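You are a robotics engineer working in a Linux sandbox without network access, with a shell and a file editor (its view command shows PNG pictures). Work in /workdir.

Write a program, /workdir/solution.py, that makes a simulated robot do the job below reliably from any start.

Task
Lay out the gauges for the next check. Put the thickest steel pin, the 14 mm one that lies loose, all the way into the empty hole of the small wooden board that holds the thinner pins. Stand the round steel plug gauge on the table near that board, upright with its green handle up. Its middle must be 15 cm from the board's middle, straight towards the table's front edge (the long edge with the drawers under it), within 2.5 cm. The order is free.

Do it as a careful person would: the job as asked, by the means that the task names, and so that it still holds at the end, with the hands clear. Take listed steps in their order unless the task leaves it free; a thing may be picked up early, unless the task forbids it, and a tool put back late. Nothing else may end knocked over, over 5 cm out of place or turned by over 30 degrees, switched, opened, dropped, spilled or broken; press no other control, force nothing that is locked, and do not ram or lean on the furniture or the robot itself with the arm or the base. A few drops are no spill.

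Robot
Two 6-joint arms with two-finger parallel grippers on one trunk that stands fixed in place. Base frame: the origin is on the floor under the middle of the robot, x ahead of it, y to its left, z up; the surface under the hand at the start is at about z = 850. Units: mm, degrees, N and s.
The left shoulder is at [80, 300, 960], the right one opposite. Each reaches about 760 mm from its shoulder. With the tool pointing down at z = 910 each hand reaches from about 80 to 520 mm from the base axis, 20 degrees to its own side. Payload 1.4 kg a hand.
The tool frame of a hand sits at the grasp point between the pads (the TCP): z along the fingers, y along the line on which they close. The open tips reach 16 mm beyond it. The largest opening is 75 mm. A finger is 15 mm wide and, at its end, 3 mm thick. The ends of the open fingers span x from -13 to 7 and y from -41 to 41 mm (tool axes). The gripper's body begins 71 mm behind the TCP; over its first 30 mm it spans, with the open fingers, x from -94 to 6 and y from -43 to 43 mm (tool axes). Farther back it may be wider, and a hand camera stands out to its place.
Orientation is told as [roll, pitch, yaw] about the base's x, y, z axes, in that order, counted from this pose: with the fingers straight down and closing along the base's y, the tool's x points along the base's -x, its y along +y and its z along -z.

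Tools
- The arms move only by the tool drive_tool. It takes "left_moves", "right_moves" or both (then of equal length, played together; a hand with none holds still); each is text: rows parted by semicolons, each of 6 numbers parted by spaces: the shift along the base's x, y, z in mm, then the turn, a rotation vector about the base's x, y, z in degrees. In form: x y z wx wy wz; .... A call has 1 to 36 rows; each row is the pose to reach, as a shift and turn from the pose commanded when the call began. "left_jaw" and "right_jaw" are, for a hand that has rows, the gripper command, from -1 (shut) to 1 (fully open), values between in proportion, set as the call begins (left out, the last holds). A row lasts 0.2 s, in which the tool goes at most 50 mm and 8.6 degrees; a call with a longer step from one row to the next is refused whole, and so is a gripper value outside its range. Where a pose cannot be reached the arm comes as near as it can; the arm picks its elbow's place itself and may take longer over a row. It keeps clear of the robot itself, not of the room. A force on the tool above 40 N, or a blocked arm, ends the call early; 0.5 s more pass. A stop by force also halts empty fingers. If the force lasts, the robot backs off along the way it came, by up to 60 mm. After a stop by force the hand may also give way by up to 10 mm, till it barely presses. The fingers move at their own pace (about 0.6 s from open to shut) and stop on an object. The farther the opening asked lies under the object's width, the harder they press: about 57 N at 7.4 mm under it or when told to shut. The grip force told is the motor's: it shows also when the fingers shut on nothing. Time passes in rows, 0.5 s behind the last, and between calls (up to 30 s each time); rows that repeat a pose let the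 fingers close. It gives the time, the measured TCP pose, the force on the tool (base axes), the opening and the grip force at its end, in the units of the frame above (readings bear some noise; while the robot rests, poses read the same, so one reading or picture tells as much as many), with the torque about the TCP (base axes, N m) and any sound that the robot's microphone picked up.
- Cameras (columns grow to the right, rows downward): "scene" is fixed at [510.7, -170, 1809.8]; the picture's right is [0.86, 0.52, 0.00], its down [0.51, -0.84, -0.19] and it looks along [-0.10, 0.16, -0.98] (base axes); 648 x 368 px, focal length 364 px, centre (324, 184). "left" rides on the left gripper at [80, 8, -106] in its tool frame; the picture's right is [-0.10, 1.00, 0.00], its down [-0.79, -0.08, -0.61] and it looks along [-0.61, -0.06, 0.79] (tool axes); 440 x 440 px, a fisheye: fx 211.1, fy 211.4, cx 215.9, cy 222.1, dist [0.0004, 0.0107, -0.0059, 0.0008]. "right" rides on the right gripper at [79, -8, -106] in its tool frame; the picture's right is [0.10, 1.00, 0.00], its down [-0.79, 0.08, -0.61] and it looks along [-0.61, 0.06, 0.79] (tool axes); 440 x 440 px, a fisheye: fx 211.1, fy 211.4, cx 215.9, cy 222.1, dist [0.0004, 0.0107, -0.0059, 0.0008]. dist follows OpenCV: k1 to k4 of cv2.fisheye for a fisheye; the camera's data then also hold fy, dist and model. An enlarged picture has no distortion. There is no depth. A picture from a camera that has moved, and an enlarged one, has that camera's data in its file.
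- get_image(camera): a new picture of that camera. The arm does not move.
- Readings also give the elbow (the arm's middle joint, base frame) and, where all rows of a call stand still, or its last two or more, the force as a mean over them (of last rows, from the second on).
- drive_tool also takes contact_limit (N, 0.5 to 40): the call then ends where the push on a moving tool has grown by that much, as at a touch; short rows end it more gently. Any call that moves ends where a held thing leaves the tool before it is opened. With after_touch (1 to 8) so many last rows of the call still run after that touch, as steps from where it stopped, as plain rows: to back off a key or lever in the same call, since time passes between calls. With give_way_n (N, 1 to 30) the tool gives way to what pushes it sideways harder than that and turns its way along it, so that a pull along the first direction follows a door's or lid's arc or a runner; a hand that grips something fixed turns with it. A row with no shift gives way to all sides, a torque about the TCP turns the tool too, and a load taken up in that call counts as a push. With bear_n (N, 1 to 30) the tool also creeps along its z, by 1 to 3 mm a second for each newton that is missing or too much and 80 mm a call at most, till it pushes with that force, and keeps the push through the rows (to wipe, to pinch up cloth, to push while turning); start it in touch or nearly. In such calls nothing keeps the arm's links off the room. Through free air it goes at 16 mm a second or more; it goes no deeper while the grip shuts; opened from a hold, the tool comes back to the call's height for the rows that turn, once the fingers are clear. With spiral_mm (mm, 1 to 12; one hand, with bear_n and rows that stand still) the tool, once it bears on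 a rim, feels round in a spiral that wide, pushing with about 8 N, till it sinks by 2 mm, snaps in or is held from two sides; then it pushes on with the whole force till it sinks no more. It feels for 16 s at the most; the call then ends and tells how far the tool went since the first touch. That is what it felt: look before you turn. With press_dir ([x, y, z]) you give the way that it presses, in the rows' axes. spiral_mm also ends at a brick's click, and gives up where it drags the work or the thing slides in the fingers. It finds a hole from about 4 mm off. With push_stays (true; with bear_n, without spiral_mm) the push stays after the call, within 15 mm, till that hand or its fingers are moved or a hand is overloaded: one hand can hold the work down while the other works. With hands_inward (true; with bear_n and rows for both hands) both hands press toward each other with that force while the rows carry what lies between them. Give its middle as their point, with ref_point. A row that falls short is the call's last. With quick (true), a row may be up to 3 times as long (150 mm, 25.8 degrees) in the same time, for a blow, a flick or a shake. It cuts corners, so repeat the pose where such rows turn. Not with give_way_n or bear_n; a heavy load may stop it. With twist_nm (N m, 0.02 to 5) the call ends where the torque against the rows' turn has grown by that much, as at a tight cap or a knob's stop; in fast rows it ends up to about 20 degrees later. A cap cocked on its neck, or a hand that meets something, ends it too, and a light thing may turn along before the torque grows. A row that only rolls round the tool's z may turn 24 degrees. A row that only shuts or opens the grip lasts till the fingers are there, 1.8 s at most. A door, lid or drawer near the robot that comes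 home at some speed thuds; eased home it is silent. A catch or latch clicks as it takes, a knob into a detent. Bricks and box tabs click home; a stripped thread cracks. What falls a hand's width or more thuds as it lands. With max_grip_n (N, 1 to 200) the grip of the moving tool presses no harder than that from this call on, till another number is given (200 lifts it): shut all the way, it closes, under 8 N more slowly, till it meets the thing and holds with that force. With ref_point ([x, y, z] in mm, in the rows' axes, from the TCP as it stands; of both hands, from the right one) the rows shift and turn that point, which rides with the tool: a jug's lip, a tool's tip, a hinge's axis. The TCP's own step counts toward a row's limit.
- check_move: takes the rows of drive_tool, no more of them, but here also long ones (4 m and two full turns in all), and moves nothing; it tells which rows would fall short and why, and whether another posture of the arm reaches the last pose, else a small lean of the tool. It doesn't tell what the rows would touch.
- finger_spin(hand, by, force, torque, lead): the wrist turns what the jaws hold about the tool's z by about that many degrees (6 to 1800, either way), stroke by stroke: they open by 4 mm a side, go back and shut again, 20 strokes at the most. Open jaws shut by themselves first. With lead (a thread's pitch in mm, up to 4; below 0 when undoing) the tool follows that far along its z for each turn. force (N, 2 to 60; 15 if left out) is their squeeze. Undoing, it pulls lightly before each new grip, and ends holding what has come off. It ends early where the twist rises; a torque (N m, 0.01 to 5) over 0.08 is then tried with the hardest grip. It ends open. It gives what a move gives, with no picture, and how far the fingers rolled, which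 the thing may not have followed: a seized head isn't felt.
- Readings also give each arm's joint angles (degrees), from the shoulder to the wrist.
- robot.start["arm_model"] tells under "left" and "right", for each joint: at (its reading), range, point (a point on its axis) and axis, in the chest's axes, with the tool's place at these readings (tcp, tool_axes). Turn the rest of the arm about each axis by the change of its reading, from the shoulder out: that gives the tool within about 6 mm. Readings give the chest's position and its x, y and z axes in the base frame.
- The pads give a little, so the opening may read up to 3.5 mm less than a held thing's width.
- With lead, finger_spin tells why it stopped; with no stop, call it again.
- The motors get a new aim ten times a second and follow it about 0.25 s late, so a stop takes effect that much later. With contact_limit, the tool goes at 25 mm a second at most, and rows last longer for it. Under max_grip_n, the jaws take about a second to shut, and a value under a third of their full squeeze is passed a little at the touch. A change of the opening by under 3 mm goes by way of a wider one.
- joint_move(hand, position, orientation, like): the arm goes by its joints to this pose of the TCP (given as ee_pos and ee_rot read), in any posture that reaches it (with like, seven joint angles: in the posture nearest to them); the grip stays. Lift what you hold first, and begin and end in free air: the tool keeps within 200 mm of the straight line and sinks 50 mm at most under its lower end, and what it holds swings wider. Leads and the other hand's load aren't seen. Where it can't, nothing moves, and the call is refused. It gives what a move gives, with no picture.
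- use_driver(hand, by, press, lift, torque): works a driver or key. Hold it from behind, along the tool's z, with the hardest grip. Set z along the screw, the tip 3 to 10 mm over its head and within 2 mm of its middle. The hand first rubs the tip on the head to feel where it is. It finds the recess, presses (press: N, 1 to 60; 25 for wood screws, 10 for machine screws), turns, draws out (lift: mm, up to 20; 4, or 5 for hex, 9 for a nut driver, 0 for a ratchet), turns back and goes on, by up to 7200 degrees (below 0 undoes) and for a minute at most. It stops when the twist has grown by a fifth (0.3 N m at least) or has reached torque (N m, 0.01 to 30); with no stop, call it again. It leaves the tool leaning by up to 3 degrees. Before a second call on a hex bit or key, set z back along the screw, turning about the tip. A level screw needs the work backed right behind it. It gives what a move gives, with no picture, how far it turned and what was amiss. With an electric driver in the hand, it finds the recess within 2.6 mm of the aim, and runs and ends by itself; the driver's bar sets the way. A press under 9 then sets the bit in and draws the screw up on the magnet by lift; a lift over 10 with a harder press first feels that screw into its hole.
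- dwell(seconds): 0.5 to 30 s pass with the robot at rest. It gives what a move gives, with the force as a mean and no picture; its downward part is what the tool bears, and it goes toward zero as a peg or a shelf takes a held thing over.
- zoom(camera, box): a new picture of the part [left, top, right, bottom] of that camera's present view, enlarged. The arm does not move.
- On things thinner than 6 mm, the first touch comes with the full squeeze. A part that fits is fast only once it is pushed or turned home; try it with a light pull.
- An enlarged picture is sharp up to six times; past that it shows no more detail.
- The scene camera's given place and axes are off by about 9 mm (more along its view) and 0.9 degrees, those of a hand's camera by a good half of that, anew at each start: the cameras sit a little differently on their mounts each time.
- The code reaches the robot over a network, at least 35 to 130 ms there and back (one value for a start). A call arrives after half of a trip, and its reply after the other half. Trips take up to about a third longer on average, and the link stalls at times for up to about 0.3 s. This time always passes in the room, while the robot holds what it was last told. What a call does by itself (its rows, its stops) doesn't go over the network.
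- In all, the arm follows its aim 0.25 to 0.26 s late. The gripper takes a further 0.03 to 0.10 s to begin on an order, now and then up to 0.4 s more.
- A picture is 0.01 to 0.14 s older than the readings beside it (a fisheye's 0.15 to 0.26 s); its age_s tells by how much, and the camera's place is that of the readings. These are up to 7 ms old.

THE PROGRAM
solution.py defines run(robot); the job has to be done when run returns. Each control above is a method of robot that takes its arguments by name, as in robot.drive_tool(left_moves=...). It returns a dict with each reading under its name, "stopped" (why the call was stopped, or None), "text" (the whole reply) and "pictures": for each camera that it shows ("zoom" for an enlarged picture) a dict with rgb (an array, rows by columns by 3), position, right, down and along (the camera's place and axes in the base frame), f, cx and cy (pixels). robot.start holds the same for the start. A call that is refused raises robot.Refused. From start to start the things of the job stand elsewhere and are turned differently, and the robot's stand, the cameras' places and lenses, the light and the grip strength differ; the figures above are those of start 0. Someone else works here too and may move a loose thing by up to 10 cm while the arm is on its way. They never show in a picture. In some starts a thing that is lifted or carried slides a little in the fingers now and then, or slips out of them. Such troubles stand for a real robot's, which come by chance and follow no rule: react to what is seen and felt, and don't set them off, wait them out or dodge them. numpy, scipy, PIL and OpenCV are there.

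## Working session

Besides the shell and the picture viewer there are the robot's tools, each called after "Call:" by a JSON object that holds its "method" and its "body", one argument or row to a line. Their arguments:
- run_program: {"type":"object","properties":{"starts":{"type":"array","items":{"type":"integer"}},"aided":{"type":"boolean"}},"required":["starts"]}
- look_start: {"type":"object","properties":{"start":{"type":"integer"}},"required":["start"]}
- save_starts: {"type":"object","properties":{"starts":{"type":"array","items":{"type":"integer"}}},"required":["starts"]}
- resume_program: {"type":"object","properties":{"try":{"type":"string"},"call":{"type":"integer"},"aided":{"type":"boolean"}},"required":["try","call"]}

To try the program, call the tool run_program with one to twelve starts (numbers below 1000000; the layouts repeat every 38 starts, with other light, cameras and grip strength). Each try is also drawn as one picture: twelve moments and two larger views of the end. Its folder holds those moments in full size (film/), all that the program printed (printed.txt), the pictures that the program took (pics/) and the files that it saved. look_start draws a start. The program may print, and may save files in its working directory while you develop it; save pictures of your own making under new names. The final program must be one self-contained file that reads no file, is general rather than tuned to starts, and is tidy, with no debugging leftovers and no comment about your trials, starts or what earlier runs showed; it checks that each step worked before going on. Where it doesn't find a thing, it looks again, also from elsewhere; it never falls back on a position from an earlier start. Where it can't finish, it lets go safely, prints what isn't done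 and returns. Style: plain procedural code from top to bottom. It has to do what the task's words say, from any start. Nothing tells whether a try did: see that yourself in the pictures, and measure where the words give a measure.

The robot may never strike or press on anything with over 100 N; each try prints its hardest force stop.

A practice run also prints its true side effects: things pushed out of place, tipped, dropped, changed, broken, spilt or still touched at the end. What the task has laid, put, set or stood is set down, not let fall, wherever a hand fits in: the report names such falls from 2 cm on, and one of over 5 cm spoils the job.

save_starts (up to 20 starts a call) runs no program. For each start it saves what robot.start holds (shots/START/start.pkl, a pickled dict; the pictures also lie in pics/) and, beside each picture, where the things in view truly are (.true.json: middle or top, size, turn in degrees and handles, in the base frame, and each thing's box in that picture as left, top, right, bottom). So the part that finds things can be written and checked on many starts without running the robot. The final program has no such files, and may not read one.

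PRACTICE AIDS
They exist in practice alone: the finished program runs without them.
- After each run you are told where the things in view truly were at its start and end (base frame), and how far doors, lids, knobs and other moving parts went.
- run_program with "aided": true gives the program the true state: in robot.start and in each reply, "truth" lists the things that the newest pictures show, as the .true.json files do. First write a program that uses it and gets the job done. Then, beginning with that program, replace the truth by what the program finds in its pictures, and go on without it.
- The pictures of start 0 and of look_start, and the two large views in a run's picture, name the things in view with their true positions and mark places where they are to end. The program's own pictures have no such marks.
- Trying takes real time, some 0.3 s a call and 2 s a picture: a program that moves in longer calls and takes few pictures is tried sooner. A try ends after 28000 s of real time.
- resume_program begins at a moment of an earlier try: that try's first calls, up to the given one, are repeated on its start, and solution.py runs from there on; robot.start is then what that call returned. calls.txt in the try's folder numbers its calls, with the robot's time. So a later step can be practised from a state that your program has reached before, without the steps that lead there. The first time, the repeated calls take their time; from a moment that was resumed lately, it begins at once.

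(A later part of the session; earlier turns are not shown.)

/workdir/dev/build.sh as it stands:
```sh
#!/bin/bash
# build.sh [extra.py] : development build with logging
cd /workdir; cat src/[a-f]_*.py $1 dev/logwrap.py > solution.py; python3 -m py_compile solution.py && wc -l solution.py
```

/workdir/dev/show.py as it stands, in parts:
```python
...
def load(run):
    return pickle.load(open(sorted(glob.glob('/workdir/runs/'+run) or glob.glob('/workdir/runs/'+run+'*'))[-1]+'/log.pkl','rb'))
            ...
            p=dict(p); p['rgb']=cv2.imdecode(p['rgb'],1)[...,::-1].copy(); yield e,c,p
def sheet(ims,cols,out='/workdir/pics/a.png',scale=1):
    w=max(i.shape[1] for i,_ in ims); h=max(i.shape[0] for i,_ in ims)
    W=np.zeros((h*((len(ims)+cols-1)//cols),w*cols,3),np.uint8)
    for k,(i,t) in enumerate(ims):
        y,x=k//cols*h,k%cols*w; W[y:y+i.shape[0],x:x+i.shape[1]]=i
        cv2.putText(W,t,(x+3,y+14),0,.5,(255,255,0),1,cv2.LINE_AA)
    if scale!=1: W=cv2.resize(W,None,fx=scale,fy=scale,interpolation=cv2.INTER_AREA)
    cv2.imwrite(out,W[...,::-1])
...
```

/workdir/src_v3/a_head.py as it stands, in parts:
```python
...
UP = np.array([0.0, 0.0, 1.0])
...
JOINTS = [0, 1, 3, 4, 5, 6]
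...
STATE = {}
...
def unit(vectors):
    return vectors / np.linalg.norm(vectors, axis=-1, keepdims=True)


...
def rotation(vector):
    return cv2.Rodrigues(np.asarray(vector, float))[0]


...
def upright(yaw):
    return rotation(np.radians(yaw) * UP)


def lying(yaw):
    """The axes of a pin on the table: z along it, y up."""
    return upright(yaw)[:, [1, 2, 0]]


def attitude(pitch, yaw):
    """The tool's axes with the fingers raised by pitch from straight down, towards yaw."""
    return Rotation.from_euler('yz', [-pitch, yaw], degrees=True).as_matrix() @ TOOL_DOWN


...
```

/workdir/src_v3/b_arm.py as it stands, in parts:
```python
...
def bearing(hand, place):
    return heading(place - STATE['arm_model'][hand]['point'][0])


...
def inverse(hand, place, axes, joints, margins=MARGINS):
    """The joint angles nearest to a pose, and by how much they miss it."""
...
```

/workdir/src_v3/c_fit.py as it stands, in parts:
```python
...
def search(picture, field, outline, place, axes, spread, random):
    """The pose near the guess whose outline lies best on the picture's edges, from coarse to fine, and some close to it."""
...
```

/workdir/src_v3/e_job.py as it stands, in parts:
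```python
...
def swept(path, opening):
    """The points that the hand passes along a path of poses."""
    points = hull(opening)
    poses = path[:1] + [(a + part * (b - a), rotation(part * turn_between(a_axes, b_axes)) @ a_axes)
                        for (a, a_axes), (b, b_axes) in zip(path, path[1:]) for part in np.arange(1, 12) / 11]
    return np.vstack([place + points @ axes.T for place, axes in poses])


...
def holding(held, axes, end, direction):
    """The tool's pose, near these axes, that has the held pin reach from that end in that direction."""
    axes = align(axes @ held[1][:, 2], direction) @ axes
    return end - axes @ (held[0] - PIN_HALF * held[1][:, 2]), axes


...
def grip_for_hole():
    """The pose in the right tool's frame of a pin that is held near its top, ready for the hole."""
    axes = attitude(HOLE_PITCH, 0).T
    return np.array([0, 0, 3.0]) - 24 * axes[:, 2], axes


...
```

View /workdir/runs/025_start1045/film.png

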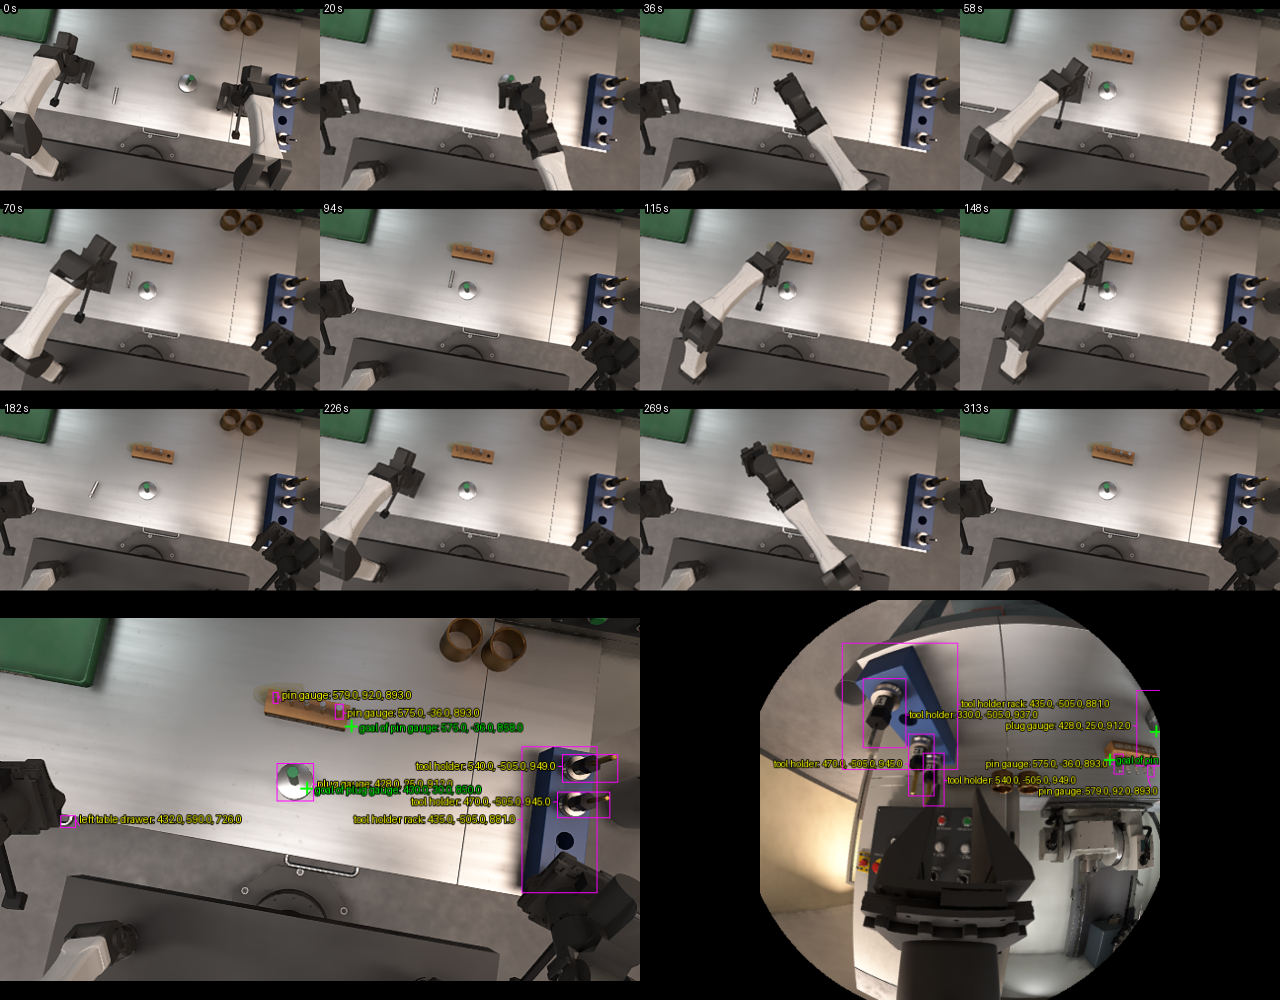

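```bash
cd /workdir; cp solution.py dev/solution_025.py; for d in runs/025_*; do echo $d; cat $d/printed.txt; done; ls runs/025_start1045; cut -c1-150 runs/025_start1045/calls.txt | head -20
```

```text
runs/025_start1038
runs/025_start1041
runs/025_start1045
runs/025_start1052
runs/025_start1060
runs/025_start1067
calls.txt
film
film.png
pics
printed.txt
solution.py
1 1.1 s dwell
2 1.2 s zoom
3 2.8 s dwell
4 2.9 s zoom
5 8.4 s drive_tool
6 13.4 s drive_tool
7 13.6 s get_image
8 13.7 s zoom
9 14.4 s zoom
10 15.7 s zoom
11 19.8 s drive_tool
12 20.9 s dwell
13 21.0 s zoom
14 24.2 s drive_tool
15 25.2 s dwell
16 25.3 s zoom
17 28.0 s drive_tool
18 29.1 s dwell
19 29.2 s zoom
20 31.0 s drive_tool
```

```bash
cd /workdir; grep -l "left the tool" runs/*/notes.txt | wc -l; python3 - <<'E'
import glob,pickle,re,os
for d in sorted(glob.glob('/workdir/runs/*')):
    if not os.path.exists(d+'/log.pkl') or int(d.split('/')[-1][:3])<10: continue
    L=pickle.load(open(d+'/log.pkl','rb'))
    ev=[]
    for e in L:
        s=e['r'].get('stopped') or ''
        if 'left the tool' in s:
            hand='left' if 'left hand' in s else 'right'
            st=[x for x in e['stack'] if x not in('send','move','call','mv')][0]
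            ev.append('%s:%s z%.0f r%s'%(st,hand[0],e['r'][hand+'_ee_pos'][2],re.search(r'row (\d+)',s).group(1)))
    if ev: print(d.split('/')[-1],ev)
E
ls runs | wc -l
```

```text
12
010_start4 ['run:l z970 r7']
012_start3 ['run:r z1054 r14']
012_start5 ['run:l z986 r13']
016_start3 ['pick_pin:l z896 r9']
018_start15 ['move_plug:r z1034 r15']
018_start16 ['move_plug:r z1063 r16']
018_start8 ['move_plug:r z1064 r16']
021_start20 ['hand_over:l z972 r26', 'move_plug:r z1052 r15']
021_start23 ['move_plug:r z987 r15', 'lay_pin:r z972 r8', 'lay_pin:r z901 r2']
024_start2 ['hand_over:l z956 r7']
024_start4 ['move_plug:r z1066 r20', 'hand_over:l z952 r9', 'hand_over:l z953 r9']
024_start9 ['move_plug:r z1044 r15', 'move_plug:r z1048 r15', 'hand_over:l z968 r8', 'pick_pin:l z897 r9']
74
```

```bash
cd /workdir; dev/build.sh; sed -n 50,125p runs/025_start1045/calls.txt | tr '\n' ';' | sed 's/ s / /g; s/drive_tool/D/g; s/dwell/w/g; s/zoom/z/g'
```

```text
1014 solution.py
50 83.5 z;51 85.0 D;52 87.2 D;53 88.2 D;54 94.2 D;55 94.3 get_image;56 94.4 z;57 95.2 z;58 96.2 z;59 99.9 D;60 102.5 D;61 103.6 w;62 103.7 z;63 107.8 D;64 108.9 w;65 109.0 z;66 112.0 D;67 113.1 w;68 113.2 z;69 114.6 D;70 116.8 D;71 124.8 D;72 130.2 D;73 130.3 get_image;74 130.4 z;75 131.2 z;76 132.2 z;77 135.9 D;78 138.5 D;79 139.6 w;80 139.7 z;81 143.8 D;82 144.9 w;83 145.0 z;84 147.6 D;85 148.7 w;86 148.8 z;87 150.2 D;88 152.4 D;89 166.1 D;90 168.2 D;91 172.9 D;92 173.9 D;93 177.5 D;94 181.9 D;95 182.0 get_image;96 182.1 z;97 182.8 z;98 183.9 z;99 184.4 z;100 185.0 z;101 185.5 z;102 186.0 z;103 188.8 D;104 191.5 D;105 192.5 w;106 192.6 z;107 196.7 D;108 197.8 w;109 197.9 z;110 200.5 D;111 201.6 w;112 201.7 z;113 203.2 D;114 205.8 D;115 206.8 D;116 211.6 D;117 211.8 get_image;118 211.9 z;119 212.7 z;120 213.7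 z;121 214.3 z;122 214.8 z;123 215.3 z;124 215.8 z;125 218.8 D;
```

Call:
{"method": "run_program", "body": {
  "starts": [1045,1060],
  "aided": true
}}

```text
start 1045: the program ran to its end; ended at 160 s after 93 calls; force stops 0; side effects: none; picture: runs/026_start1045/film.png
truly, at the start (base frame, mm): pin gauge middle [385.0, 150.0, 857.0], turned -90.0 degrees; 14 mm hole top [580.0, -34.0, 858.0], turned -90.0 degrees; plug gauge middle [486.0, -129.0, 912.0], turned 136.0 degrees; loading table top [640.0, 271.0, 850.0], turned -90.0 degrees; tool holder rack middle [435.0, -505.0, 881.0], turned 0.0 degrees; tool holder middle [330.0, -505.0, 937.0], turned -90.0 degrees; tool holder middle [470.0, -505.0, 945.0], turned -90.0 degrees; tool holder middle [540.0, -505.0, 949.0], turned -90.0 degrees; pin gauge middle [580.0, 94.0, 893.0], turned -90.0 degrees; right table drawer middle [432.0, -60.0, 726.0], slid to 0.0 (shut 0.0, open 320.0); pin gauge middle [580.0, 62.0, 893.0], turned -90.0 degrees; pin gauge middle [580.0, 30.0, 893.0], turned -90.0 degrees; pin gauge block middle [580.0, 30.0, 865.0], turned -90.0 degrees; left table drawer middle [432.0, 590.0, 726.0], slid to 0.0 (shut 0.0, open 320.0); pin gauge middle [580.0, -2.0, 893.0], turned -90.0 degrees; bronze sleeve middle [775.0, -350.0, 877.0], turned -70.0 degrees
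truly, at the end (base frame, mm): pin gauge middle [576.0, -36.0, 893.0], turned -165.0 degrees; 14 mm hole top [576.0, -36.0, 858.0], turned -91.0 degrees; plug gauge middle [429.0, 31.0, 912.0], turned 170.0 degrees; loading table top [640.0, 271.0, 850.0], turned -90.0 degrees; tool holder middle [330.0, -505.0, 937.0], turned -90.0 degrees; tool holder middle [470.0, -505.0, 945.0], turned -90.0 degrees; tool holder rack middle [435.0, -505.0, 881.0], turned 0.0 degrees; tool holder middle [540.0, -505.0, 949.0], turned -90.0 degrees; pin gauge middle [579.0, 92.0, 893.0], turned -91.0 degrees
truly, parts that move: right table drawer slides from 0 (shut) to 320 (open) mm: 0 at the start, 0 to 0 on the way, 0 at the end; left table drawer slides from 0 (shut) to 320 (open) mm: 0 at the start, 0 to 0 on the way, 0 at the end; cycle start button slides from 0 (shut) to 4 (open) mm: -0 at the start, -0 to -0 on the way, -0 at the end

start 1060: the program ran to its end; ended at 161 s after 99 calls; force stops 0; side effects: none; picture: runs/026_start1060/film.png
truly, at the start (base frame, mm): pin gauge middle [485.0, 100.0, 857.0], turned -90.0 degrees; 14 mm hole top [680.0, -84.0, 858.0], turned -90.0 degrees; plug gauge middle [577.0, -95.0, 912.0], turned 55.0 degrees; loading table top [740.0, 221.0, 850.0], turned -90.0 degrees; tool holder middle [430.0, -555.0, 937.0], turned -90.0 degrees; right table drawer middle [532.0, -110.0, 726.0], slid to 0.0 (shut 0.0, open 320.0); tool holder rack middle [535.0, -555.0, 881.0], turned 0.0 degrees; tool holder middle [570.0, -555.0, 945.0], turned -90.0 degrees; left table drawer middle [532.0, 540.0, 726.0], slid to 0.0 (shut 0.0, open 320.0); tool holder middle [640.0, -555.0, 949.0], turned -90.0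 degrees; pin gauge middle [680.0, -52.0, 893.0], turned -90.0 degrees; pin gauge middle [680.0, 44.0, 893.0], turned -90.0 degrees; pin gauge middle [680.0, -20.0, 893.0], turned -90.0 degrees; pin gauge block middle [680.0, -20.0, 865.0], turned -90.0 degrees; pin gauge middle [680.0, 12.0, 893.0], turned -90.0 degrees
truly, at the end (base frame, mm): pin gauge middle [675.0, -85.0, 893.0], turned -171.0 degrees; 14 mm hole top [675.0, -85.0, 858.0], turned -92.0 degrees; plug gauge middle [527.0, -21.0, 912.0], turned 75.0 degrees; loading table top [740.0, 221.0, 850.0], turned -90.0 degrees; tool holder middle [430.0, -555.0, 937.0], turned -90.0 degrees; tool holder middle [570.0, -555.0, 945.0], turned -90.0 degrees; tool holder rack middle [535.0, -555.0, 881.0], turned 0.0 degrees; tool holder middle [640.0, -555.0, 949.0], turned -90.0 degrees
truly, parts that move: right table drawer slides from 0 (shut) to 320 (open) mm: 0 at the start, 0 to 0 on the way, 0 at the end; left table drawer slides from 0 (shut) to 320 (open) mm: 0 at the start, 0 to 0 on the way, 0 at the end
```

```bash
cd /workdir; ls runs/025_start1045/pics | head -150 | tr '\n' ' '; echo; ls runs/025_start1045/film; sed -n 28,50p runs/025_start1045/calls.txt | tr '\n' ';' | sed 's/ s / /g; s/drive_tool/D/g; s/dwell/w/g; s/zoom/z/g'; echo; cat runs/025_start1060/calls.txt | tr '\n' ';' | sed 's/ s / /g; s/drive_tool/D/g; s/dwell/w/g; s/zoom/z/g'
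```

```text
000_left.json 000_left.png 000_right.json 000_right.png 000_scene.json 000_scene.png 002_zoom.json 002_zoom.png 004_zoom.json 004_zoom.png 009_scene.json 009_scene.png 010_zoom.json 010_zoom.png 011_zoom.json 011_zoom.png 012_zoom.json 012_zoom.png 016_zoom.json 016_zoom.png 020_zoom.json 020_zoom.png 023_zoom.json 023_zoom.png 032_scene.json 032_scene.png 033_zoom.json 033_zoom.png 034_zoom.json 034_zoom.png 035_zoom.json 035_zoom.png 040_zoom.json 040_zoom.png 044_zoom.json 044_zoom.png 047_scene.json 047_scene.png 048_zoom.json 048_zoom.png 049_zoom.json 049_zoom.png 050_zoom.json 050_zoom.png 055_zoom.json 055_zoom.png 059_zoom.json 059_zoom.png 063_zoom.json 063_zoom.png 069_scene.json 069_scene.png 070_zoom.json 070_zoom.png 071_zoom.json 071_zoom.png 072_zoom.json 072_zoom.png 077_zoom.json 077_zoom.png 081_zoom.json 081_zoom.png 084_zoom.json 084_zoom.png 091_scene.json 091_scene.png 092_zoom.json 092_zoom.png 093_zoom.json 093_zoom.png 094_zoom.json 094_zoom.png 099_zoom.json 099_zoom.png 102_zoom.json 102_zoom.png 106_zoom.json 106_zoom.png 117_scene.json 117_scene.png 118_zoom.json 118_zoom.png 119_zoom.json 119_zoom.png 120_zoom.json 120_zoom.png 121_zoom.json 121_zoom.png 122_zoom.json 122_zoom.png 123_zoom.json 123_zoom.png 124_zoom.json 124_zoom.png 129_zoom.json 129_zoom.png 132_zoom.json 132_zoom.png 135_zoom.json 135_zoom.png 141_scene.json 141_scene.png 142_zoom.json 142_zoom.png 143_zoom.json 143_zoom.png 144_zoom.json 144_zoom.png 145_zoom.json 145_zoom.png 146_zoom.json 146_zoom.png 147_zoom.json 147_zoom.png 148_zoom.json 148_zoom.png 152_zoom.json 152_zoom.png 156_zoom.json 156_zoom.png 159_zoom.json 159_zoom.png 166_zoom.json 166_zoom.png 169_zoom.json 169_zoom.png 173_zoom.json 173_zoom.png 176_zoom.json 176_zoom.png 185_zoom.json 185_zoom.png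 187_zoom.json 187_zoom.png 190_zoom.json 190_zoom.png 193_zoom.json 193_zoom.png 198_zoom.json 198_zoom.png 203_zoom.json 203_zoom.png 205_zoom.json 205_zoom.png 208_scene.json 208_scene.png 209_zoom.json 209_zoom.png 210_zoom.json 210_zoom.png 
00_0s.png
01_20s.png
02_36s.png
03_58s.png
04_70s.png
05_94s.png
06_115s.png
07_148s.png
08_182s.png
09_226s.png
10_269s.png
11_313s.png
28 46.8 z;29 49.9 D;30 52.5 D;31 53.6 w;32 53.7 z;33 57.8 D;34 58.9 w;35 59.0 z;36 64.8 D;37 64.9 get_image;38 65.0 z;39 65.8 z;40 66.9 z;41 70.4 D;42 73.0 D;43 74.1 w;44 74.2 z;45 78.3 D;46 79.5 w;47 79.5 z;48 82.4 D;49 83.5 w;50 83.5 z;
1 1.1 w;2 1.1 z;3 2.7 w;4 2.8 z;5 8.2 D;6 13.3 D;7 13.4 get_image;8 13.5 z;9 14.2 z;10 15.0 z;11 16.3 z;12 20.8 D;13 21.8 w;14 21.9 z;15 25.0 D;16 26.0 w;17 26.1 z;18 28.5 D;19 29.6 w;20 29.6 z;21 31.5 D;22 35.2 D;23 36.4 D;24 38.1 D;25 42.9 D;26 43.0 get_image;27 43.0 z;28 43.7 z;29 44.5 z;30 45.6 z;31 50.5 D;32 51.6 w;33 51.6 z;34 55.1 D;35 56.1 w;36 56.2 z;37 58.7 D;38 59.7 w;39 59.8 z;40 61.7 D;41 65.0 D;42 66.2 D;43 68.1 D;44 73.5 D;45 73.6 get_image;46 73.6 z;47 74.3 z;48 75.1 z;49 76.2 z;50 80.1 D;51 82.7 D;52 83.7 w;53 83.8 z;54 87.4 D;55 88.5 w;56 88.5 z;57 90.9 D;58 92.0 w;59 92.0 z;60 93.8 D;61 96.1 D;62 98.0 D;63 103.4 D;64 103.5 get_image;65 103.5 z;66 104.2 z;67 104.9 z;68 106.1 z;69 110.0 D;70 112.4 D;71 113.4 w;72 113.6 z;73 117.5 D;74 118.5 w;75 118.6 z;76 121.1 D;77 122.2 w;78 122.2 z;79 123.6 D;80 125.7 D;81 128.5 D;82 133.5 D;83 133.5 get_image;84 133.6 z;85 134.3 z;86 135.0 z;87 136.1 z;88 140.1 D;89 142.7 D;90 143.7 w;91 143.8 z;92 147.4 D;93 148.5 w;94 148.5 z;95 151.4 D;96 152.4 w;97 152.4 z;98 153.8 D;99 156.0 D;100 163.0 D;101 168.8 D;102 169.9 w;103 169.9 z;104 171.5 D;105 172.6 w;106 172.6 z;107 176.3 D;108 177.4 w;109 177.5 z;110 180.1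 D;111 181.1 w;112 181.2 z;113 183.0 D;114 184.0 w;115 184.1 z;116 185.5 D;117 186.5 D;118 188.6 D;119 193.9 D;120 197.3 D;121 198.8 D;122 199.9 w;123 199.9 z;124 201.6 w;125 201.6 z;126 206.0 D;127 207.1 w;128 207.1 z;129 208.8 w;130 208.8 z;131 211.4 D;132 217.2 D;133 219.5 D;134 220.6 w;135 220.6 z;136 223.5 D;137 224.4 D;138 225.5 w;139 225.5 z;140 226.9 w;141 226.9 z;142 232.0 D;143 237.6 D;144 237.7 get_image;145 237.8 z;146 238.4 z;147 239.1 z;
```

```bash
cd /workdir; cat > dev/sheet.py <<'E'
# sheet.py folder n1,n2,... cols size
import sys,glob,cv2,numpy as np
d=sys.argv[1]; ns=sys.argv[2].split(','); cols=int(sys.argv[3]); S=int(sys.argv[4]); ims=[]
for n in ns:
    f=sorted(glob.glob('%s/pics/%03d_*.png'%(d,int(n))))[0]; im=cv2.imread(f); k=S/max(im.shape[:2]); im=cv2.resize(im,None,fx=k,fy=k,interpolation=cv2.INTER_AREA)
    t=np.zeros((S,S,3),np.uint8); t[:im.shape[0],:im.shape[1]]=im[:S,:S]; cv2.putText(t,n,(4,16),0,0.6,(0,255,255),2); ims.append(t)
while len(ims)%cols: ims.append(ims[0]*0)
cv2.imwrite('/workdir/pics/a.png',np.vstack([np.hstack(ims[i:i+cols]) for i in range(0,len(ims),cols)]))
E
python3 dev/sheet.py runs/025_start1045 35,40,44,50,55,59,63,72,77,81,84,94,99,102,106,120,129,132,135,144,148,152,156,159 6 210
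```

```text
(no output)
```

View /workdir/pics/a.png

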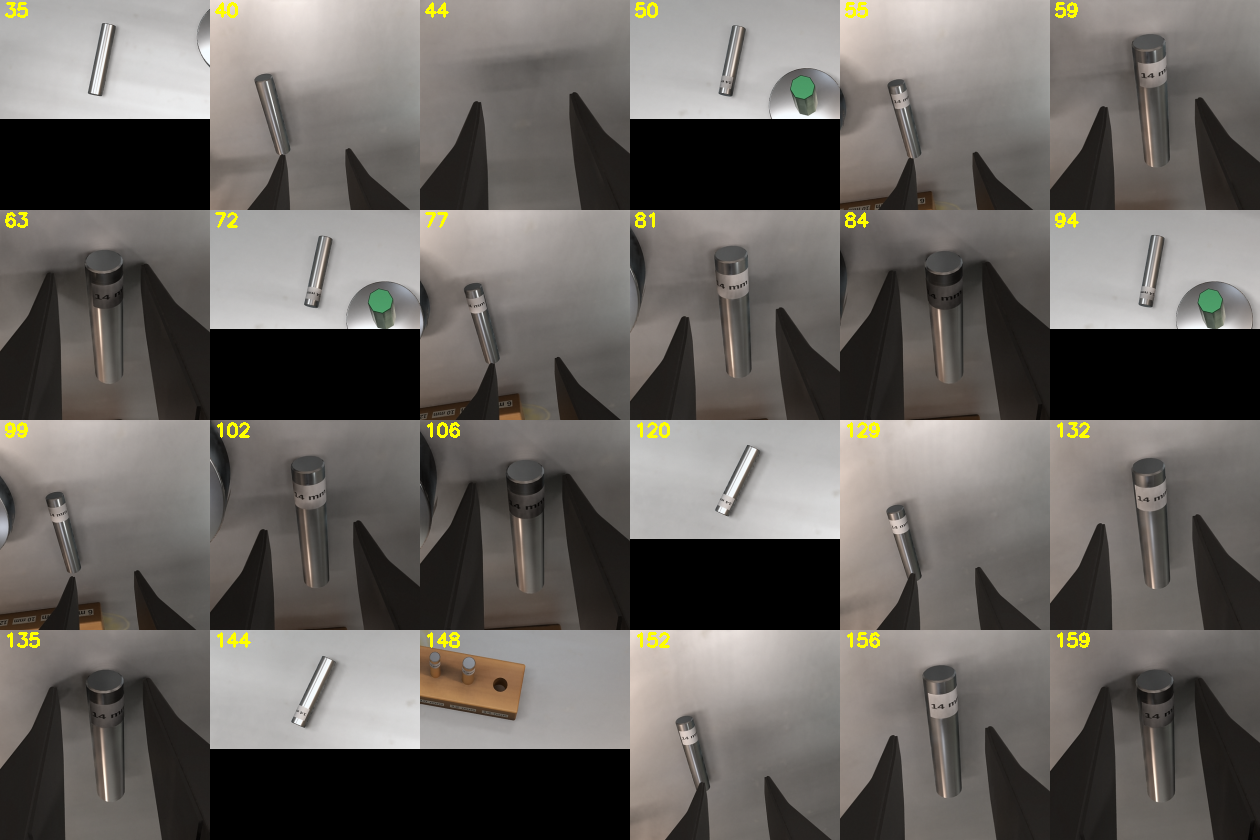

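```bash
cd /workdir; grep TRUE runs/026_start1045/notes.txt | sed -n '1p;$p' | cut -c1-250; python3 - <<'E'
import pickle,glob
L=pickle.load(open('/workdir/runs/026_start1045/log.pkl','rb'))
for t in L[0]['r']['truth']:
    if 'pin' in t['name'] or 'hole' in t['name']: print(t)
for e in L[::-1]:
    T=[t for t in e['r'].get('truth') or [] if t['name']=='pin gauge' and t['size'][0]==14]
    if T: print(e['n'],T); break
for d in sorted(glob.glob('/workdir/runs/02[2346]*')):
    L=pickle.load(open(d+'/log.pkl','rb'))
    for e in L[::-1]:
        T=[t for t in e['r'].get('truth') or [] if t['name']=='pin gauge' and t['size'][0]==14]
        if T: print(d[-14:],T[0]['tilt'],end=' | '); break
E
ls runs/026_start1045/pics/*zoom.png | tail -12 | sed 's/.*\///' | tr '\n' ' '
```

```text
  7 TRUE pin [385.0, 150.0, 857.0] yaw -90.0 tilt 90; plug [486.0, -129.0, 912.0] yaw 136.0 tilt 0
 91 TRUE pin [576.0, -36.0, 893.0] yaw -165.0 tilt 180; plug [429.0, 31.0, 912.0] yaw 170.0 tilt 0
{'name': 'pin gauge', 'centre': [385.0, 150.0, 857.0], 'size': [14.0, 14.0, 70.0], 'yaw': -90.0, 'tilt': 90, 'foot_top_z': [850.0, 864.0]}
{'name': '14 mm hole', 'top': [580.0, -34.0, 858.0], 'size': [14.0, 14.0], 'yaw': -90.0}
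{'name': 'pin gauge', 'centre': [580.0, 94.0, 893.0], 'size': [6.0, 6.0, 70.0], 'yaw': -90.0, 'tilt': 0, 'foot_top_z': [858.0, 928.0]}
{'name': 'pin gauge', 'centre': [580.0, 62.0, 893.0], 'size': [8.0, 8.0, 70.0], 'yaw': -90.0, 'tilt': 0, 'foot_top_z': [858.0, 928.0]}
{'name': 'pin gauge', 'centre': [580.0, 30.0, 893.0], 'size': [10.0, 10.0, 70.0], 'yaw': -90.0, 'tilt': 0, 'foot_top_z': [858.0, 928.0]}
{'name': 'pin gauge block', 'centre': [580.0, 30.0, 865.0], 'size': [170.0, 50.0, 30.0], 'yaw': -90.0, 'tilt': 0, 'foot_top_z': [850.0, 880.0]}
{'name': 'pin gauge', 'centre': [580.0, -2.0, 893.0], 'size': [12.0, 12.0, 70.0], 'yaw': -90.0, 'tilt': 0, 'foot_top_z': [858.0, 928.0]}
93 [{'name': 'pin gauge', 'centre': [576.0, -36.0, 893.0], 'size': [14.0, 14.0, 70.0], 'yaw': -165.0, 'tilt': 180, 'foot_top_z': [858.0, 928.0]}]
ns/022_start21 180 | ns/022_start24 180 | ns/022_start25 180 | ns/022_start27 180 | ns/022_start28 180 | ns/022_start29 180 | ns/022_start30 180 | ns/022_start31 180 | ns/023_start20 0 | ns/023_start25 180 | ns/023_start32 180 | ns/023_start33 180 | ns/023_start34 180 | ns/023_start35 180 | ns/023_start36 180 | ns/023_start37 180 | uns/024_start1 180 | ns/024_start17 180 | ns/024_start18 180 | uns/024_start2 180 | ns/024_start26 180 | uns/024_start4 90 | uns/024_start5 90 | uns/024_start9 180 | /026_start1045 180 | /026_start1060 180 | 070_zoom.png 074_zoom.png 077_zoom.png 088_zoom.png 090_zoom.png 094_zoom.png 096_zoom.png 102_zoom.png 107_zoom.png 109_zoom.png 114_zoom.png 115_zoom.png 
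```

```bash
cd /workdir; python3 - <<'E'
import pickle,numpy as np
L=pickle.load(open('/workdir/runs/026_start1045/log.pkl','rb'))
m=L[0]['r']['arm_model']['left']
for k in m: print(k,m[k])
E
cat dev/t18.py | head -30; python3 dev/sheet.py runs/026_start1045 70,74,77,88,90,96,102,107,109,115 5 256
```

```text
at [-0.25, 26.72, 0.0, 93.19, 59.95, 89.63, -0.29]
range [[-148.0, 173.0], [-88.0, 118.0], [0.0, 0.0], [2.0, 175.0], [-88.0, 88.0], [2.0, 178.0], [-118.0, 118.0]]
point [[60.0, 300.0, -40.9], [80.0, 300.1, 0.0], [80.0, 300.1, 0.0], [198.7, 300.6, 235.8], [441.0, 301.7, 165.7], [480.7, 301.9, 91.8], [441.3, 301.4, 56.4]]
axis [[0.0, 0.0, -1.0], [-0.0044, 1.0, 0.0], [0.0, 0.0, 0.0], [-0.0044, 1.0, 0.0], [-0.0044, 1.0, 0.0], [1.0, 0.0044, 0.0026], [-0.0026, 0.0064, 1.0]]
slides [False, False, False, False, False, False, False]
tcp [397.6, 300.6, -74.7]
tool_axes [[-1.0, 0.0006, -0.0026], [0.0006, 1.0, -0.0064], [0.0026, -0.0064, -1.0]]
import pickle,json,glob,time
exec(''.join(open(f).read() for f in sorted(glob.glob('/workdir/src/[a-f]_*.py'))))
np.set_printoptions(precision=0,suppress=True,linewidth=200)
st=pickle.load(open('/workdir/shots/0/start.pkl','rb')); STATE.update(st)
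for h in('left','right'): STATE[h+' error']=(np.zeros(3),np.eye(3))
for b in ((680,80),(580,-20),(580,80),(680,-20)):
  board=(np.array([*b,880.]),np.eye(3)); print(b)
  for dx,dy,yaw in((0,0,0),(70,70,30),(0,100,-40),(70,-40,80),(-70,0,0),(-60,-80,0)):
    things={'board':board,'plug':np.array([b[0]-150,b[1],850.]),'edge':np.array([b[0]-298,0,850.]),'out':np.array([-1.,0,0]),'pin':(np.array([b[0]-195+dx,b[1]+120+dy,857.]),lying(yaw))}
    g=plan_pin_grip(things)
    if not g or g[0]!='left': print('   ',dx,dy,g); continue
    P,A=pin_grip(things['pin'][0],*g[1:]); held=((things['pin'][0]-P)@A,A.T@lying(heading(g[1])))
    tool_pose=lambda h:(P+35*UP,A)
    t=time.time(); m=plan_meeting(things,held)
    print('   ',dx,dy,g[2:],m and (m[0][0]-[*b,0],m[1][0][0][2],m[1][1][0]-[*b,0],round(swept(m[1],34)[:,2].min())),round(time.time()-t,1))
  for hand,held in (('right',grip_for_hole()),('left',((np.array([24*-.99,0,12.])),attitude(8,0).T@lying(0))),('right',((np.array([24*-.99,0,12.])),attitude(8,0).T@lying(0)))):
    t=time.time(); p=plan_laying(things,hand,held); print('  lay',hand,p and (p[0]-[*b,0],100*p[1][:,2]),round(time.time()-t,1))
```

View /workdir/pics/a.png

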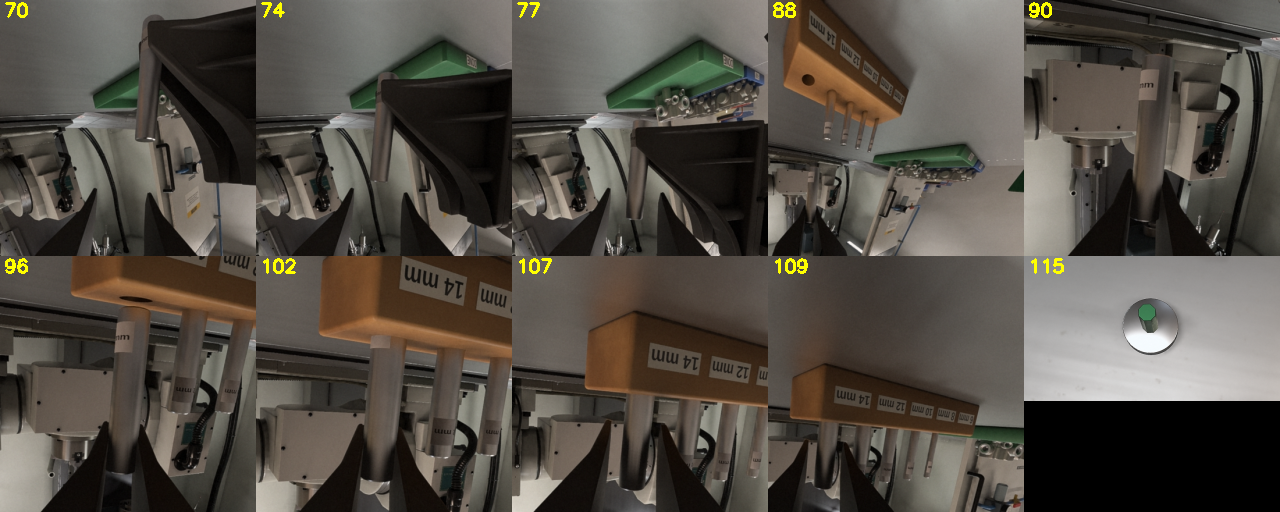

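```bash
cd /workdir; cat > dev/t21.py <<'E'
import pickle,json,glob,time
from scipy.spatial import cKDTree
exec(''.join(open(f).read() for f in sorted(glob.glob('/workdir/src_v3/[a-f]_*.py'))))
np.set_printoptions(precision=0,suppress=True,linewidth=200)
st=pickle.load(open('/workdir/shots/0/start.pkl','rb')); STATE.update(st)
for h in('left','right'): STATE[h+' error']=(np.zeros(3),np.eye(3))
def ik(hand,P,A):
    j=np.radians(STATE['arm_model'][hand]['at'])[JOINTS]; j[0]=np.radians(bearing(hand,P))
    j,m=inverse(hand,P,A,j); return np.degrees(j),m
def rev(p):
    A=attitude(p,0); d=np.array([-1.,0,0]); depth=16-(7-5*np.sin(np.radians(p)))/np.cos(np.radians(p))
    P=-24*d-depth*A[:,2]; return (-P)@A, A.T@lying(180)
if __name__=='__main__':
  for spot in ((440,60,1030),(540,60,1030),(540,180,1030),(440,180,1030),(480,-40,1050)):
    spot=np.array(spot,float); yaw=bearing('right',spot); print(spot,round(yaw),round(bearing('left',spot)))
    for pg in (8,30):
      held=rev(pg)
      for lp,sw,lean,dip in ((10,90,15,0),(10,90,30,15),(10,90,45,30),(25,90,30,15),(10,70,30,15),(10,110,30,15),(-10,90,30,15),(25,110,45,30)):
        LA=attitude(lp,yaw-sw); d=LA@held[1][:,2]; LA=rotation(np.radians(-lean)*d)@LA
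        if LA[:,2]@upright(yaw)[:,0]>0: LA=rotation(np.radians(2*lean)*d)@LA
        f=unit(np.cross(d,UP)); f*=np.sign(f@upright(yaw)[:,0]); f=unit(f*np.cos(np.radians(dip))+unit(np.cross(f,d))*-np.sign(np.cross(f,d)[2])*np.sin(np.radians(dip)))
        RA=np.c_[f,np.cross(d,f),d]@attitude(65,0)
        end=spot+RA@grip_for_hole()[0]-35*d; LP,LA=holding(held,LA,end,d)
        a,b=ik('left',LP,LA),ik('right',spot,RA); HL,HR=swept([(LP,LA)],34),swept([(spot,RA)],40)
        far=lambda H,P:H[np.linalg.norm(H-P,axis=1)>45]
        print('  ',pg,(lp,sw,lean,dip),'L',a[0],round(a[1]),'R',b[0],round(b[1]),'gap',round(cKDTree(far(HL,LP)).query(far(HR,spot))[0].min()),'low',round(min(HL[:,2].min(),HR[:,2].min())-spot[2]))
E
python3 dev/t21.py
```

```text
[ 440.   60. 1030.] 43 -32
   8 (10, 90, 15, 0) L [ 28.  43.  37.  82.  72. -13.] 59 R [ 59.  28. 117. -57. 131. -93.] 0 gap 56 low -51
   8 (10, 90, 30, 15) L [ 24.  45.  37.  83.  57. -13.] 66 R [ 59.  22. 111. -26. 131. -87.] 0 gap 56 low -43
   8 (10, 90, 45, 30) L [ 20.  49.  37.  85.  42. -13.] 72 R [ 59.  22.  97.   4. 129. -82.] 0 gap 56 low -32
   8 (25, 90, 30, 15) L [ 22.  43.  37.  79.  52. -18.] 35 R [  60.   27.  115.  -43.  134. -106.] 0 gap 56 low -67
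   8 (10, 70, 30, 15) L [21. 45. 37. 80. 58.  4.] 42 R [ 53.  15. 122. -34. 105. -95.] 0 gap 56 low -43
   8 (10, 110, 30, 15) L [ 28.  46.  37.  85.  58. -29.] 88 R [ 62.  33.  91.  -6. 152. -73.] 0 gap 56 low -43
   8 (-10, 90, 30, 15) L [25. 49. 38. 85. 62. -6.] 107 R [ 57.  18. 105.  -9. 122. -66.] 0 gap 56 low -31
   8 (25, 110, 45, 30) L [ 23.  48.  37.  85.  38. -34.] 84 R [ 62.  39.  75.  24. 156. -74.] 0 gap 56 low -58
   30 (10, 90, 15, 0) L [28. 45. 37. 82. 74. -8.] 48 R [ 58.  21. 113. -33. 128. -65.] 0 gap 16 low -38
   30 (10, 90, 30, 15) L [24. 47. 37. 82. 60. -3.] 50 R [ 57.  18. 105.  -7. 120. -64.] 0 gap 16 low -32
   30 (10, 90, 45, 30) L [20. 50. 37. 83. 47.  1.] 47 R [ 55.  20.  92.  17. 113. -65.] 0 gap 16 low -35
   30 (25, 90, 30, 15) L [22. 45. 37. 77. 55. -7.] 20 R [ 59.  21. 109. -19. 128. -79.] 0 gap 16 low -32
   30 (10, 70, 30, 15) L [21. 46. 37. 79. 63. 13.] 27 R [ 50.  11. 114. -14.  96. -75.] 0 gap 16 low -32
   30 (10, 110, 30, 15) L [ 27.  47.  37.  85.  60. -20.] 70 R [ 60.  29.  87.  10. 141. -48.] 0 gap 16 low -32
   30 (-10, 90, 30, 15) L [25. 49. 39. 85. 66.  3.] 90 R [ 52.  15. 101.   2. 108. -47.] 0 gap 16 low -45
   30 (25, 110, 45, 30) L [ 21.  49.  37.  85.  39. -21.] 57 R [ 60.  35.  71.  34. 141. -55.] 0 gap 16 low -27
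[ 540.   60. 1030.] 37 -27
   8 (10, 90, 15, 0) L [ 25.  46.  37.  69.  71. -21.] 112 R [ 50.  41.  95. -47. 128. -92.] 0 gap 56 low -51
   8 (10, 90, 30, 15) L [ 21.  48.  37.  70.  56. -17.] 126 R [ 50.  37.  88. -18. 128. -88.] 0 gap 56 low -43
   8 (10, 90, 45, 30) L [ 17.  52.  37.  69.  40. -11.] 137 R [ 50.  39.  72.  12. 127. -84.] 0 gap 56 low -32
   8 (25, 90, 30, 15) L [ 19.  47.  37.  65.  49. -19.] 95 R [  51.   40.   92.  -35.  132. -107.] 0 gap 56 low -67
   8 (10, 70, 30, 15) L [18. 49. 37. 65. 57.  2.] 103 R [ 45.  29. 101. -27. 104. -95.] 0 gap 56 low -43
   8 (10, 110, 30, 15) L [ 24.  48.  37.  77.  59. -37.] 144 R [ 53.  50.  62.   4. 150. -76.] 0 gap 56 low -43
   8 (-10, 90, 30, 15) L [ 22.  50.  37.  77.  64. -13.] 166 R [ 48.  34.  82.  -2. 120. -67.] 0 gap 56 low -31
   8 (25, 110, 45, 30) L [ 19.  50.  37.  74.  36. -36.] 146 R [ 53.  61.  37.  36. 154. -79.] 1 gap 56 low -58
   30 (10, 90, 15, 0) L [ 25.  48.  37.  69.  73. -16.] 102 R [ 49.  35.  91. -26. 126. -66.] 0 gap 16 low -38
   30 (10, 90, 30, 15) L [20. 50. 37. 69. 59. -7.] 110 R [ 48.  34.  81.  -0. 119. -65.] 0 gap 16 low -32
   30 (10, 90, 45, 30) L [17. 53. 37. 67. 45.  3.] 113 R [ 46.  38.  65.  26. 112. -66.] 0 gap 16 low -35
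   30 (25, 90, 30, 15) L [19. 49. 37. 63. 52. -9.] 80 R [ 50.  36.  86. -12. 126. -80.] 0 gap 16 low -32
   30 (10, 70, 30, 15) L [18. 50. 37. 65. 61. 11.] 88 R [ 42.  27.  93.  -8.  95. -75.] 0 gap 16 low -32
   30 (10, 110, 30, 15) L [ 23.  49.  37.  75.  61. -27.] 129 R [ 51.  47.  56.  20. 139. -50.] 0 gap 16 low -32
   30 (-10, 90, 30, 15) L [22. 51. 37. 77. 67. -5.] 149 R [ 44.  32.  77.   9. 107. -47.] 0 gap 16 low -45
   30 (25, 110, 45, 30) L [ 18.  52.  37.  70.  37. -18.] 121 R [ 51.  56.  37.  43. 139. -60.] 7 gap 16 low -27
[ 540.  180. 1030.] 45 -14
   8 (10, 90, 15, 0) L [ 13.  45.  37.  77.  71. -26.] 91 R [ 56.  58.  64. -32. 126. -92.] 0 gap 56 low -51
   8 (10, 90, 30, 15) L [  9.  47.  37.  79.  57. -25.] 108 R [ 56.  56.  53.  -4. 127. -89.] 0 gap 56 low -43
   8 (10, 90, 45, 30) L [  5.  50.  37.  81.  42. -22.] 123 R [ 56.  60.  37.  23. 125. -87.] 11 gap 56 low -32
   8 (25, 90, 30, 15) L [  6.  46.  37.  75.  49. -28.] 79 R [  57.   58.   59.  -20.  130. -107.] 0 gap 56 low -67
   8 (10, 70, 30, 15) L [ 5. 47. 37. 74. 56. -6.] 86 R [ 52.  46.  74. -16. 103. -95.] 0 gap 56 low -43
   8 (10, 110, 30, 15) L [ 13.  46.  37.  85.  61. -44.] 124 R [ 59.  66.  37.   4. 144. -84.] 26 gap 56 low -43
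   8 (-10, 90, 30, 15) L [ 11.  49.  37.  85.  66. -20.] 145 R [ 55.  56.  43.  14. 118. -67.] 0 gap 56 low -31
   8 (25, 110, 45, 30) L [  7.  48.  37.  85.  39. -45.] 132 R [ 59.  66.  37.  12. 147. -97.] 44 gap 56 low -58
   30 (10, 90, 15, 0) L [ 13.  46.  37.  77.  73. -21.] 81 R [ 56.  54.  58. -12. 124. -66.] 0 gap 16 low -38
   30 (10, 90, 30, 15) L [  8.  48.  37.  78.  59. -15.] 92 R [ 54.  56.  42.  16. 117. -66.] 0 gap 16 low -32
   30 (10, 90, 45, 30) L [ 4. 51. 37. 78. 46. -7.] 98 R [ 53.  56.  37.  30. 109. -69.] 20 gap 16 low -35
   30 (25, 90, 30, 15) L [  6.  47.  37.  73.  51. -17.] 64 R [ 56.  56.  50.   3. 124. -81.] 0 gap 16 low -32
   30 (10, 70, 30, 15) L [ 5. 48. 37. 73. 60.  3.] 71 R [ 50.  46.  62.   4.  94. -75.] 0 gap 16 low -32
   30 (10, 110, 30, 15) L [ 12.  48.  37.  84.  62. -34.] 108 R [ 57.  61.  37.  16. 134. -58.] 30 gap 16 low -32
   30 (-10, 90, 30, 15) L [ 11.  50.  37.  85.  69. -11.] 127 R [ 51.  56.  37.  25. 105. -48.] 3 gap 16 low -45
   30 (25, 110, 45, 30) L [  6.  50.  37.  82.  39. -30.] 107 R [ 57.  60.  37.  24. 134. -72.] 50 gap 16 low -27
[ 440.  180. 1030.] 52 -18
   8 (10, 90, 15, 0) L [ 15.  38.  44.  85.  72. -20.] 40 R [ 65.  43.  91. -45. 128. -92.] 0 gap 56 low -51
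   8 (10, 90, 30, 15) L [ 10.  39.  46.  85.  58. -21.] 54 R [ 65.  39.  83. -17. 128. -88.] 0 gap 56 low -43
   8 (10, 90, 45, 30) L [  6.  41.  49.  85.  44. -21.] 68 R [ 64.  42.  67.  14. 127. -84.] 0 gap 56 low -32
   8 (25, 90, 30, 15) L [  8.  38.  44.  85.  51. -27.] 23 R [  65.   43.   88.  -33.  132. -107.] 0 gap 56 low -67
   8 (10, 70, 30, 15) L [ 6. 40. 43. 85. 58. -5.] 28 R [ 59.  32.  98. -26. 103. -95.] 0 gap 56 low -43
   8 (10, 110, 30, 15) L [ 14.  37.  51.  85.  60. -36.] 78 R [ 67.  54.  56.   6. 149. -76.] 0 gap 56 low -43
   8 (-10, 90, 30, 15) L [ 12.  41.  51.  85.  64. -13.] 96 R [ 63.  37.  77.  -0. 119. -67.] 0 gap 56 low -31
   8 (25, 110, 45, 30) L [  9.  37.  54.  85.  40. -42.] 84 R [ 68.  62.  37.  31. 153. -82.] 7 gap 56 low -58
   30 (10, 90, 15, 0) L [ 15.  39.  44.  85.  74. -15.] 28 R [ 64.  38.  86. -24. 125. -66.] 0 gap 16 low -38
   30 (10, 90, 30, 15) L [ 10.  41.  46.  85.  60. -11.] 36 R [ 62.  36.  77.   1. 118. -65.] 0 gap 16 low -32
   30 (10, 90, 45, 30) L [ 5. 43. 48. 85. 48. -8.] 40 R [ 61.  41.  59.  28. 111. -66.] 0 gap 16 low -35
   30 (25, 90, 30, 15) L [  7.  41.  42.  85.  53. -17.] 6 R [ 64.  38.  81. -10. 125. -80.] 0 gap 16 low -32
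   30 (10, 70, 30, 15) L [ 6. 42. 43. 85. 62.  4.] 11 R [ 57.  29.  89.  -7.  95. -75.] 0 gap 16 low -32
   30 (10, 110, 30, 15) L [ 14.  39.  50.  85.  62. -27.] 59 R [ 66.  51.  49.  23. 139. -51.] 0 gap 16 low -32
   30 (-10, 90, 30, 15) L [12. 41. 52. 85. 68. -5.] 77 R [ 59.  35.  72.  11. 106. -47.] 0 gap 16 low -45
   30 (25, 110, 45, 30) L [  7.  40.  51.  85.  41. -29.] 55 R [ 66.  57.  37.  40. 138. -62.] 13 gap 16 low -27
[ 480.  -40. 1050.] 32 -39
   8 (10, 90, 15, 0) L [ 36.  45.  37.  67.  71. -13.] 117 R [ 49.  20. 124. -55. 132. -93.] 0 gap 56 low -51
   8 (10, 90, 30, 15) L [32. 47. 37. 67. 55. -8.] 126 R [ 49.  15. 116. -23. 132. -87.] 0 gap 56 low -43
   8 (10, 90, 45, 30) L [28. 50. 37. 65. 39. -1.] 132 R [ 48.  15. 102.   7. 130. -82.] 0 gap 56 low -32
   8 (25, 90, 30, 15) L [ 30.  46.  37.  62.  50. -11.] 93 R [  49.   19.  121.  -41.  136. -106.] 0 gap 56 low -67
   8 (10, 70, 30, 15) L [29. 47. 37. 63. 57.  9.] 101 R [ 42.   7. 127. -30. 106. -95.] 0 gap 56 low -43
   8 (10, 110, 30, 15) L [ 35.  46.  37.  73.  57. -28.] 147 R [ 52.  26.  97.  -4. 153. -72.] 0 gap 56 low -43
   8 (-10, 90, 30, 15) L [33. 49. 37. 75. 60. -4.] 167 R [ 46.  11. 110.  -6. 122. -65.] 0 gap 56 low -31
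   8 (25, 110, 45, 30) L [ 30.  49.  37.  68.  34. -24.] 140 R [ 52.  32.  82.  26. 156. -71.] 0 gap 56 low -58
   30 (10, 90, 15, 0) L [36. 46. 37. 67. 73. -9.] 107 R [ 48.  13. 118. -30. 129. -65.] 0 gap 16 low -38
   30 (10, 90, 30, 15) L [32. 48. 37. 67. 59.  1.] 111 R [ 46.  10. 109.  -4. 121. -63.] 0 gap 16 low -32
   30 (10, 90, 45, 30) L [28. 51. 37. 64. 45. 11.] 108 R [ 44.  13.  96.  20. 114. -65.] 0 gap 16 low -35
   30 (25, 90, 30, 15) L [31. 47. 37. 61. 54. -1.] 79 R [ 48.  13. 114. -16. 129. -79.] 0 gap 16 low -32
   30 (10, 70, 30, 15) L [30. 48. 37. 64. 62. 18.] 87 R [ 39.   3. 118. -10.  97. -75.] 0 gap 16 low -32
   30 (10, 110, 30, 15) L [ 35.  48.  37.  72.  59. -18.] 131 R [ 50.  22.  92.  13. 142. -47.] 0 gap 16 low -32
   30 (-10, 90, 30, 15) L [33. 50. 37. 75. 65.  4.] 150 R [ 41.   8. 105.   6. 109. -46.] 0 gap 16 low -45
   30 (25, 110, 45, 30) L [29. 51. 37. 65. 36. -9.] 116 R [ 50.  28.  77.  36. 142. -54.] 0 gap 16 low -27
```

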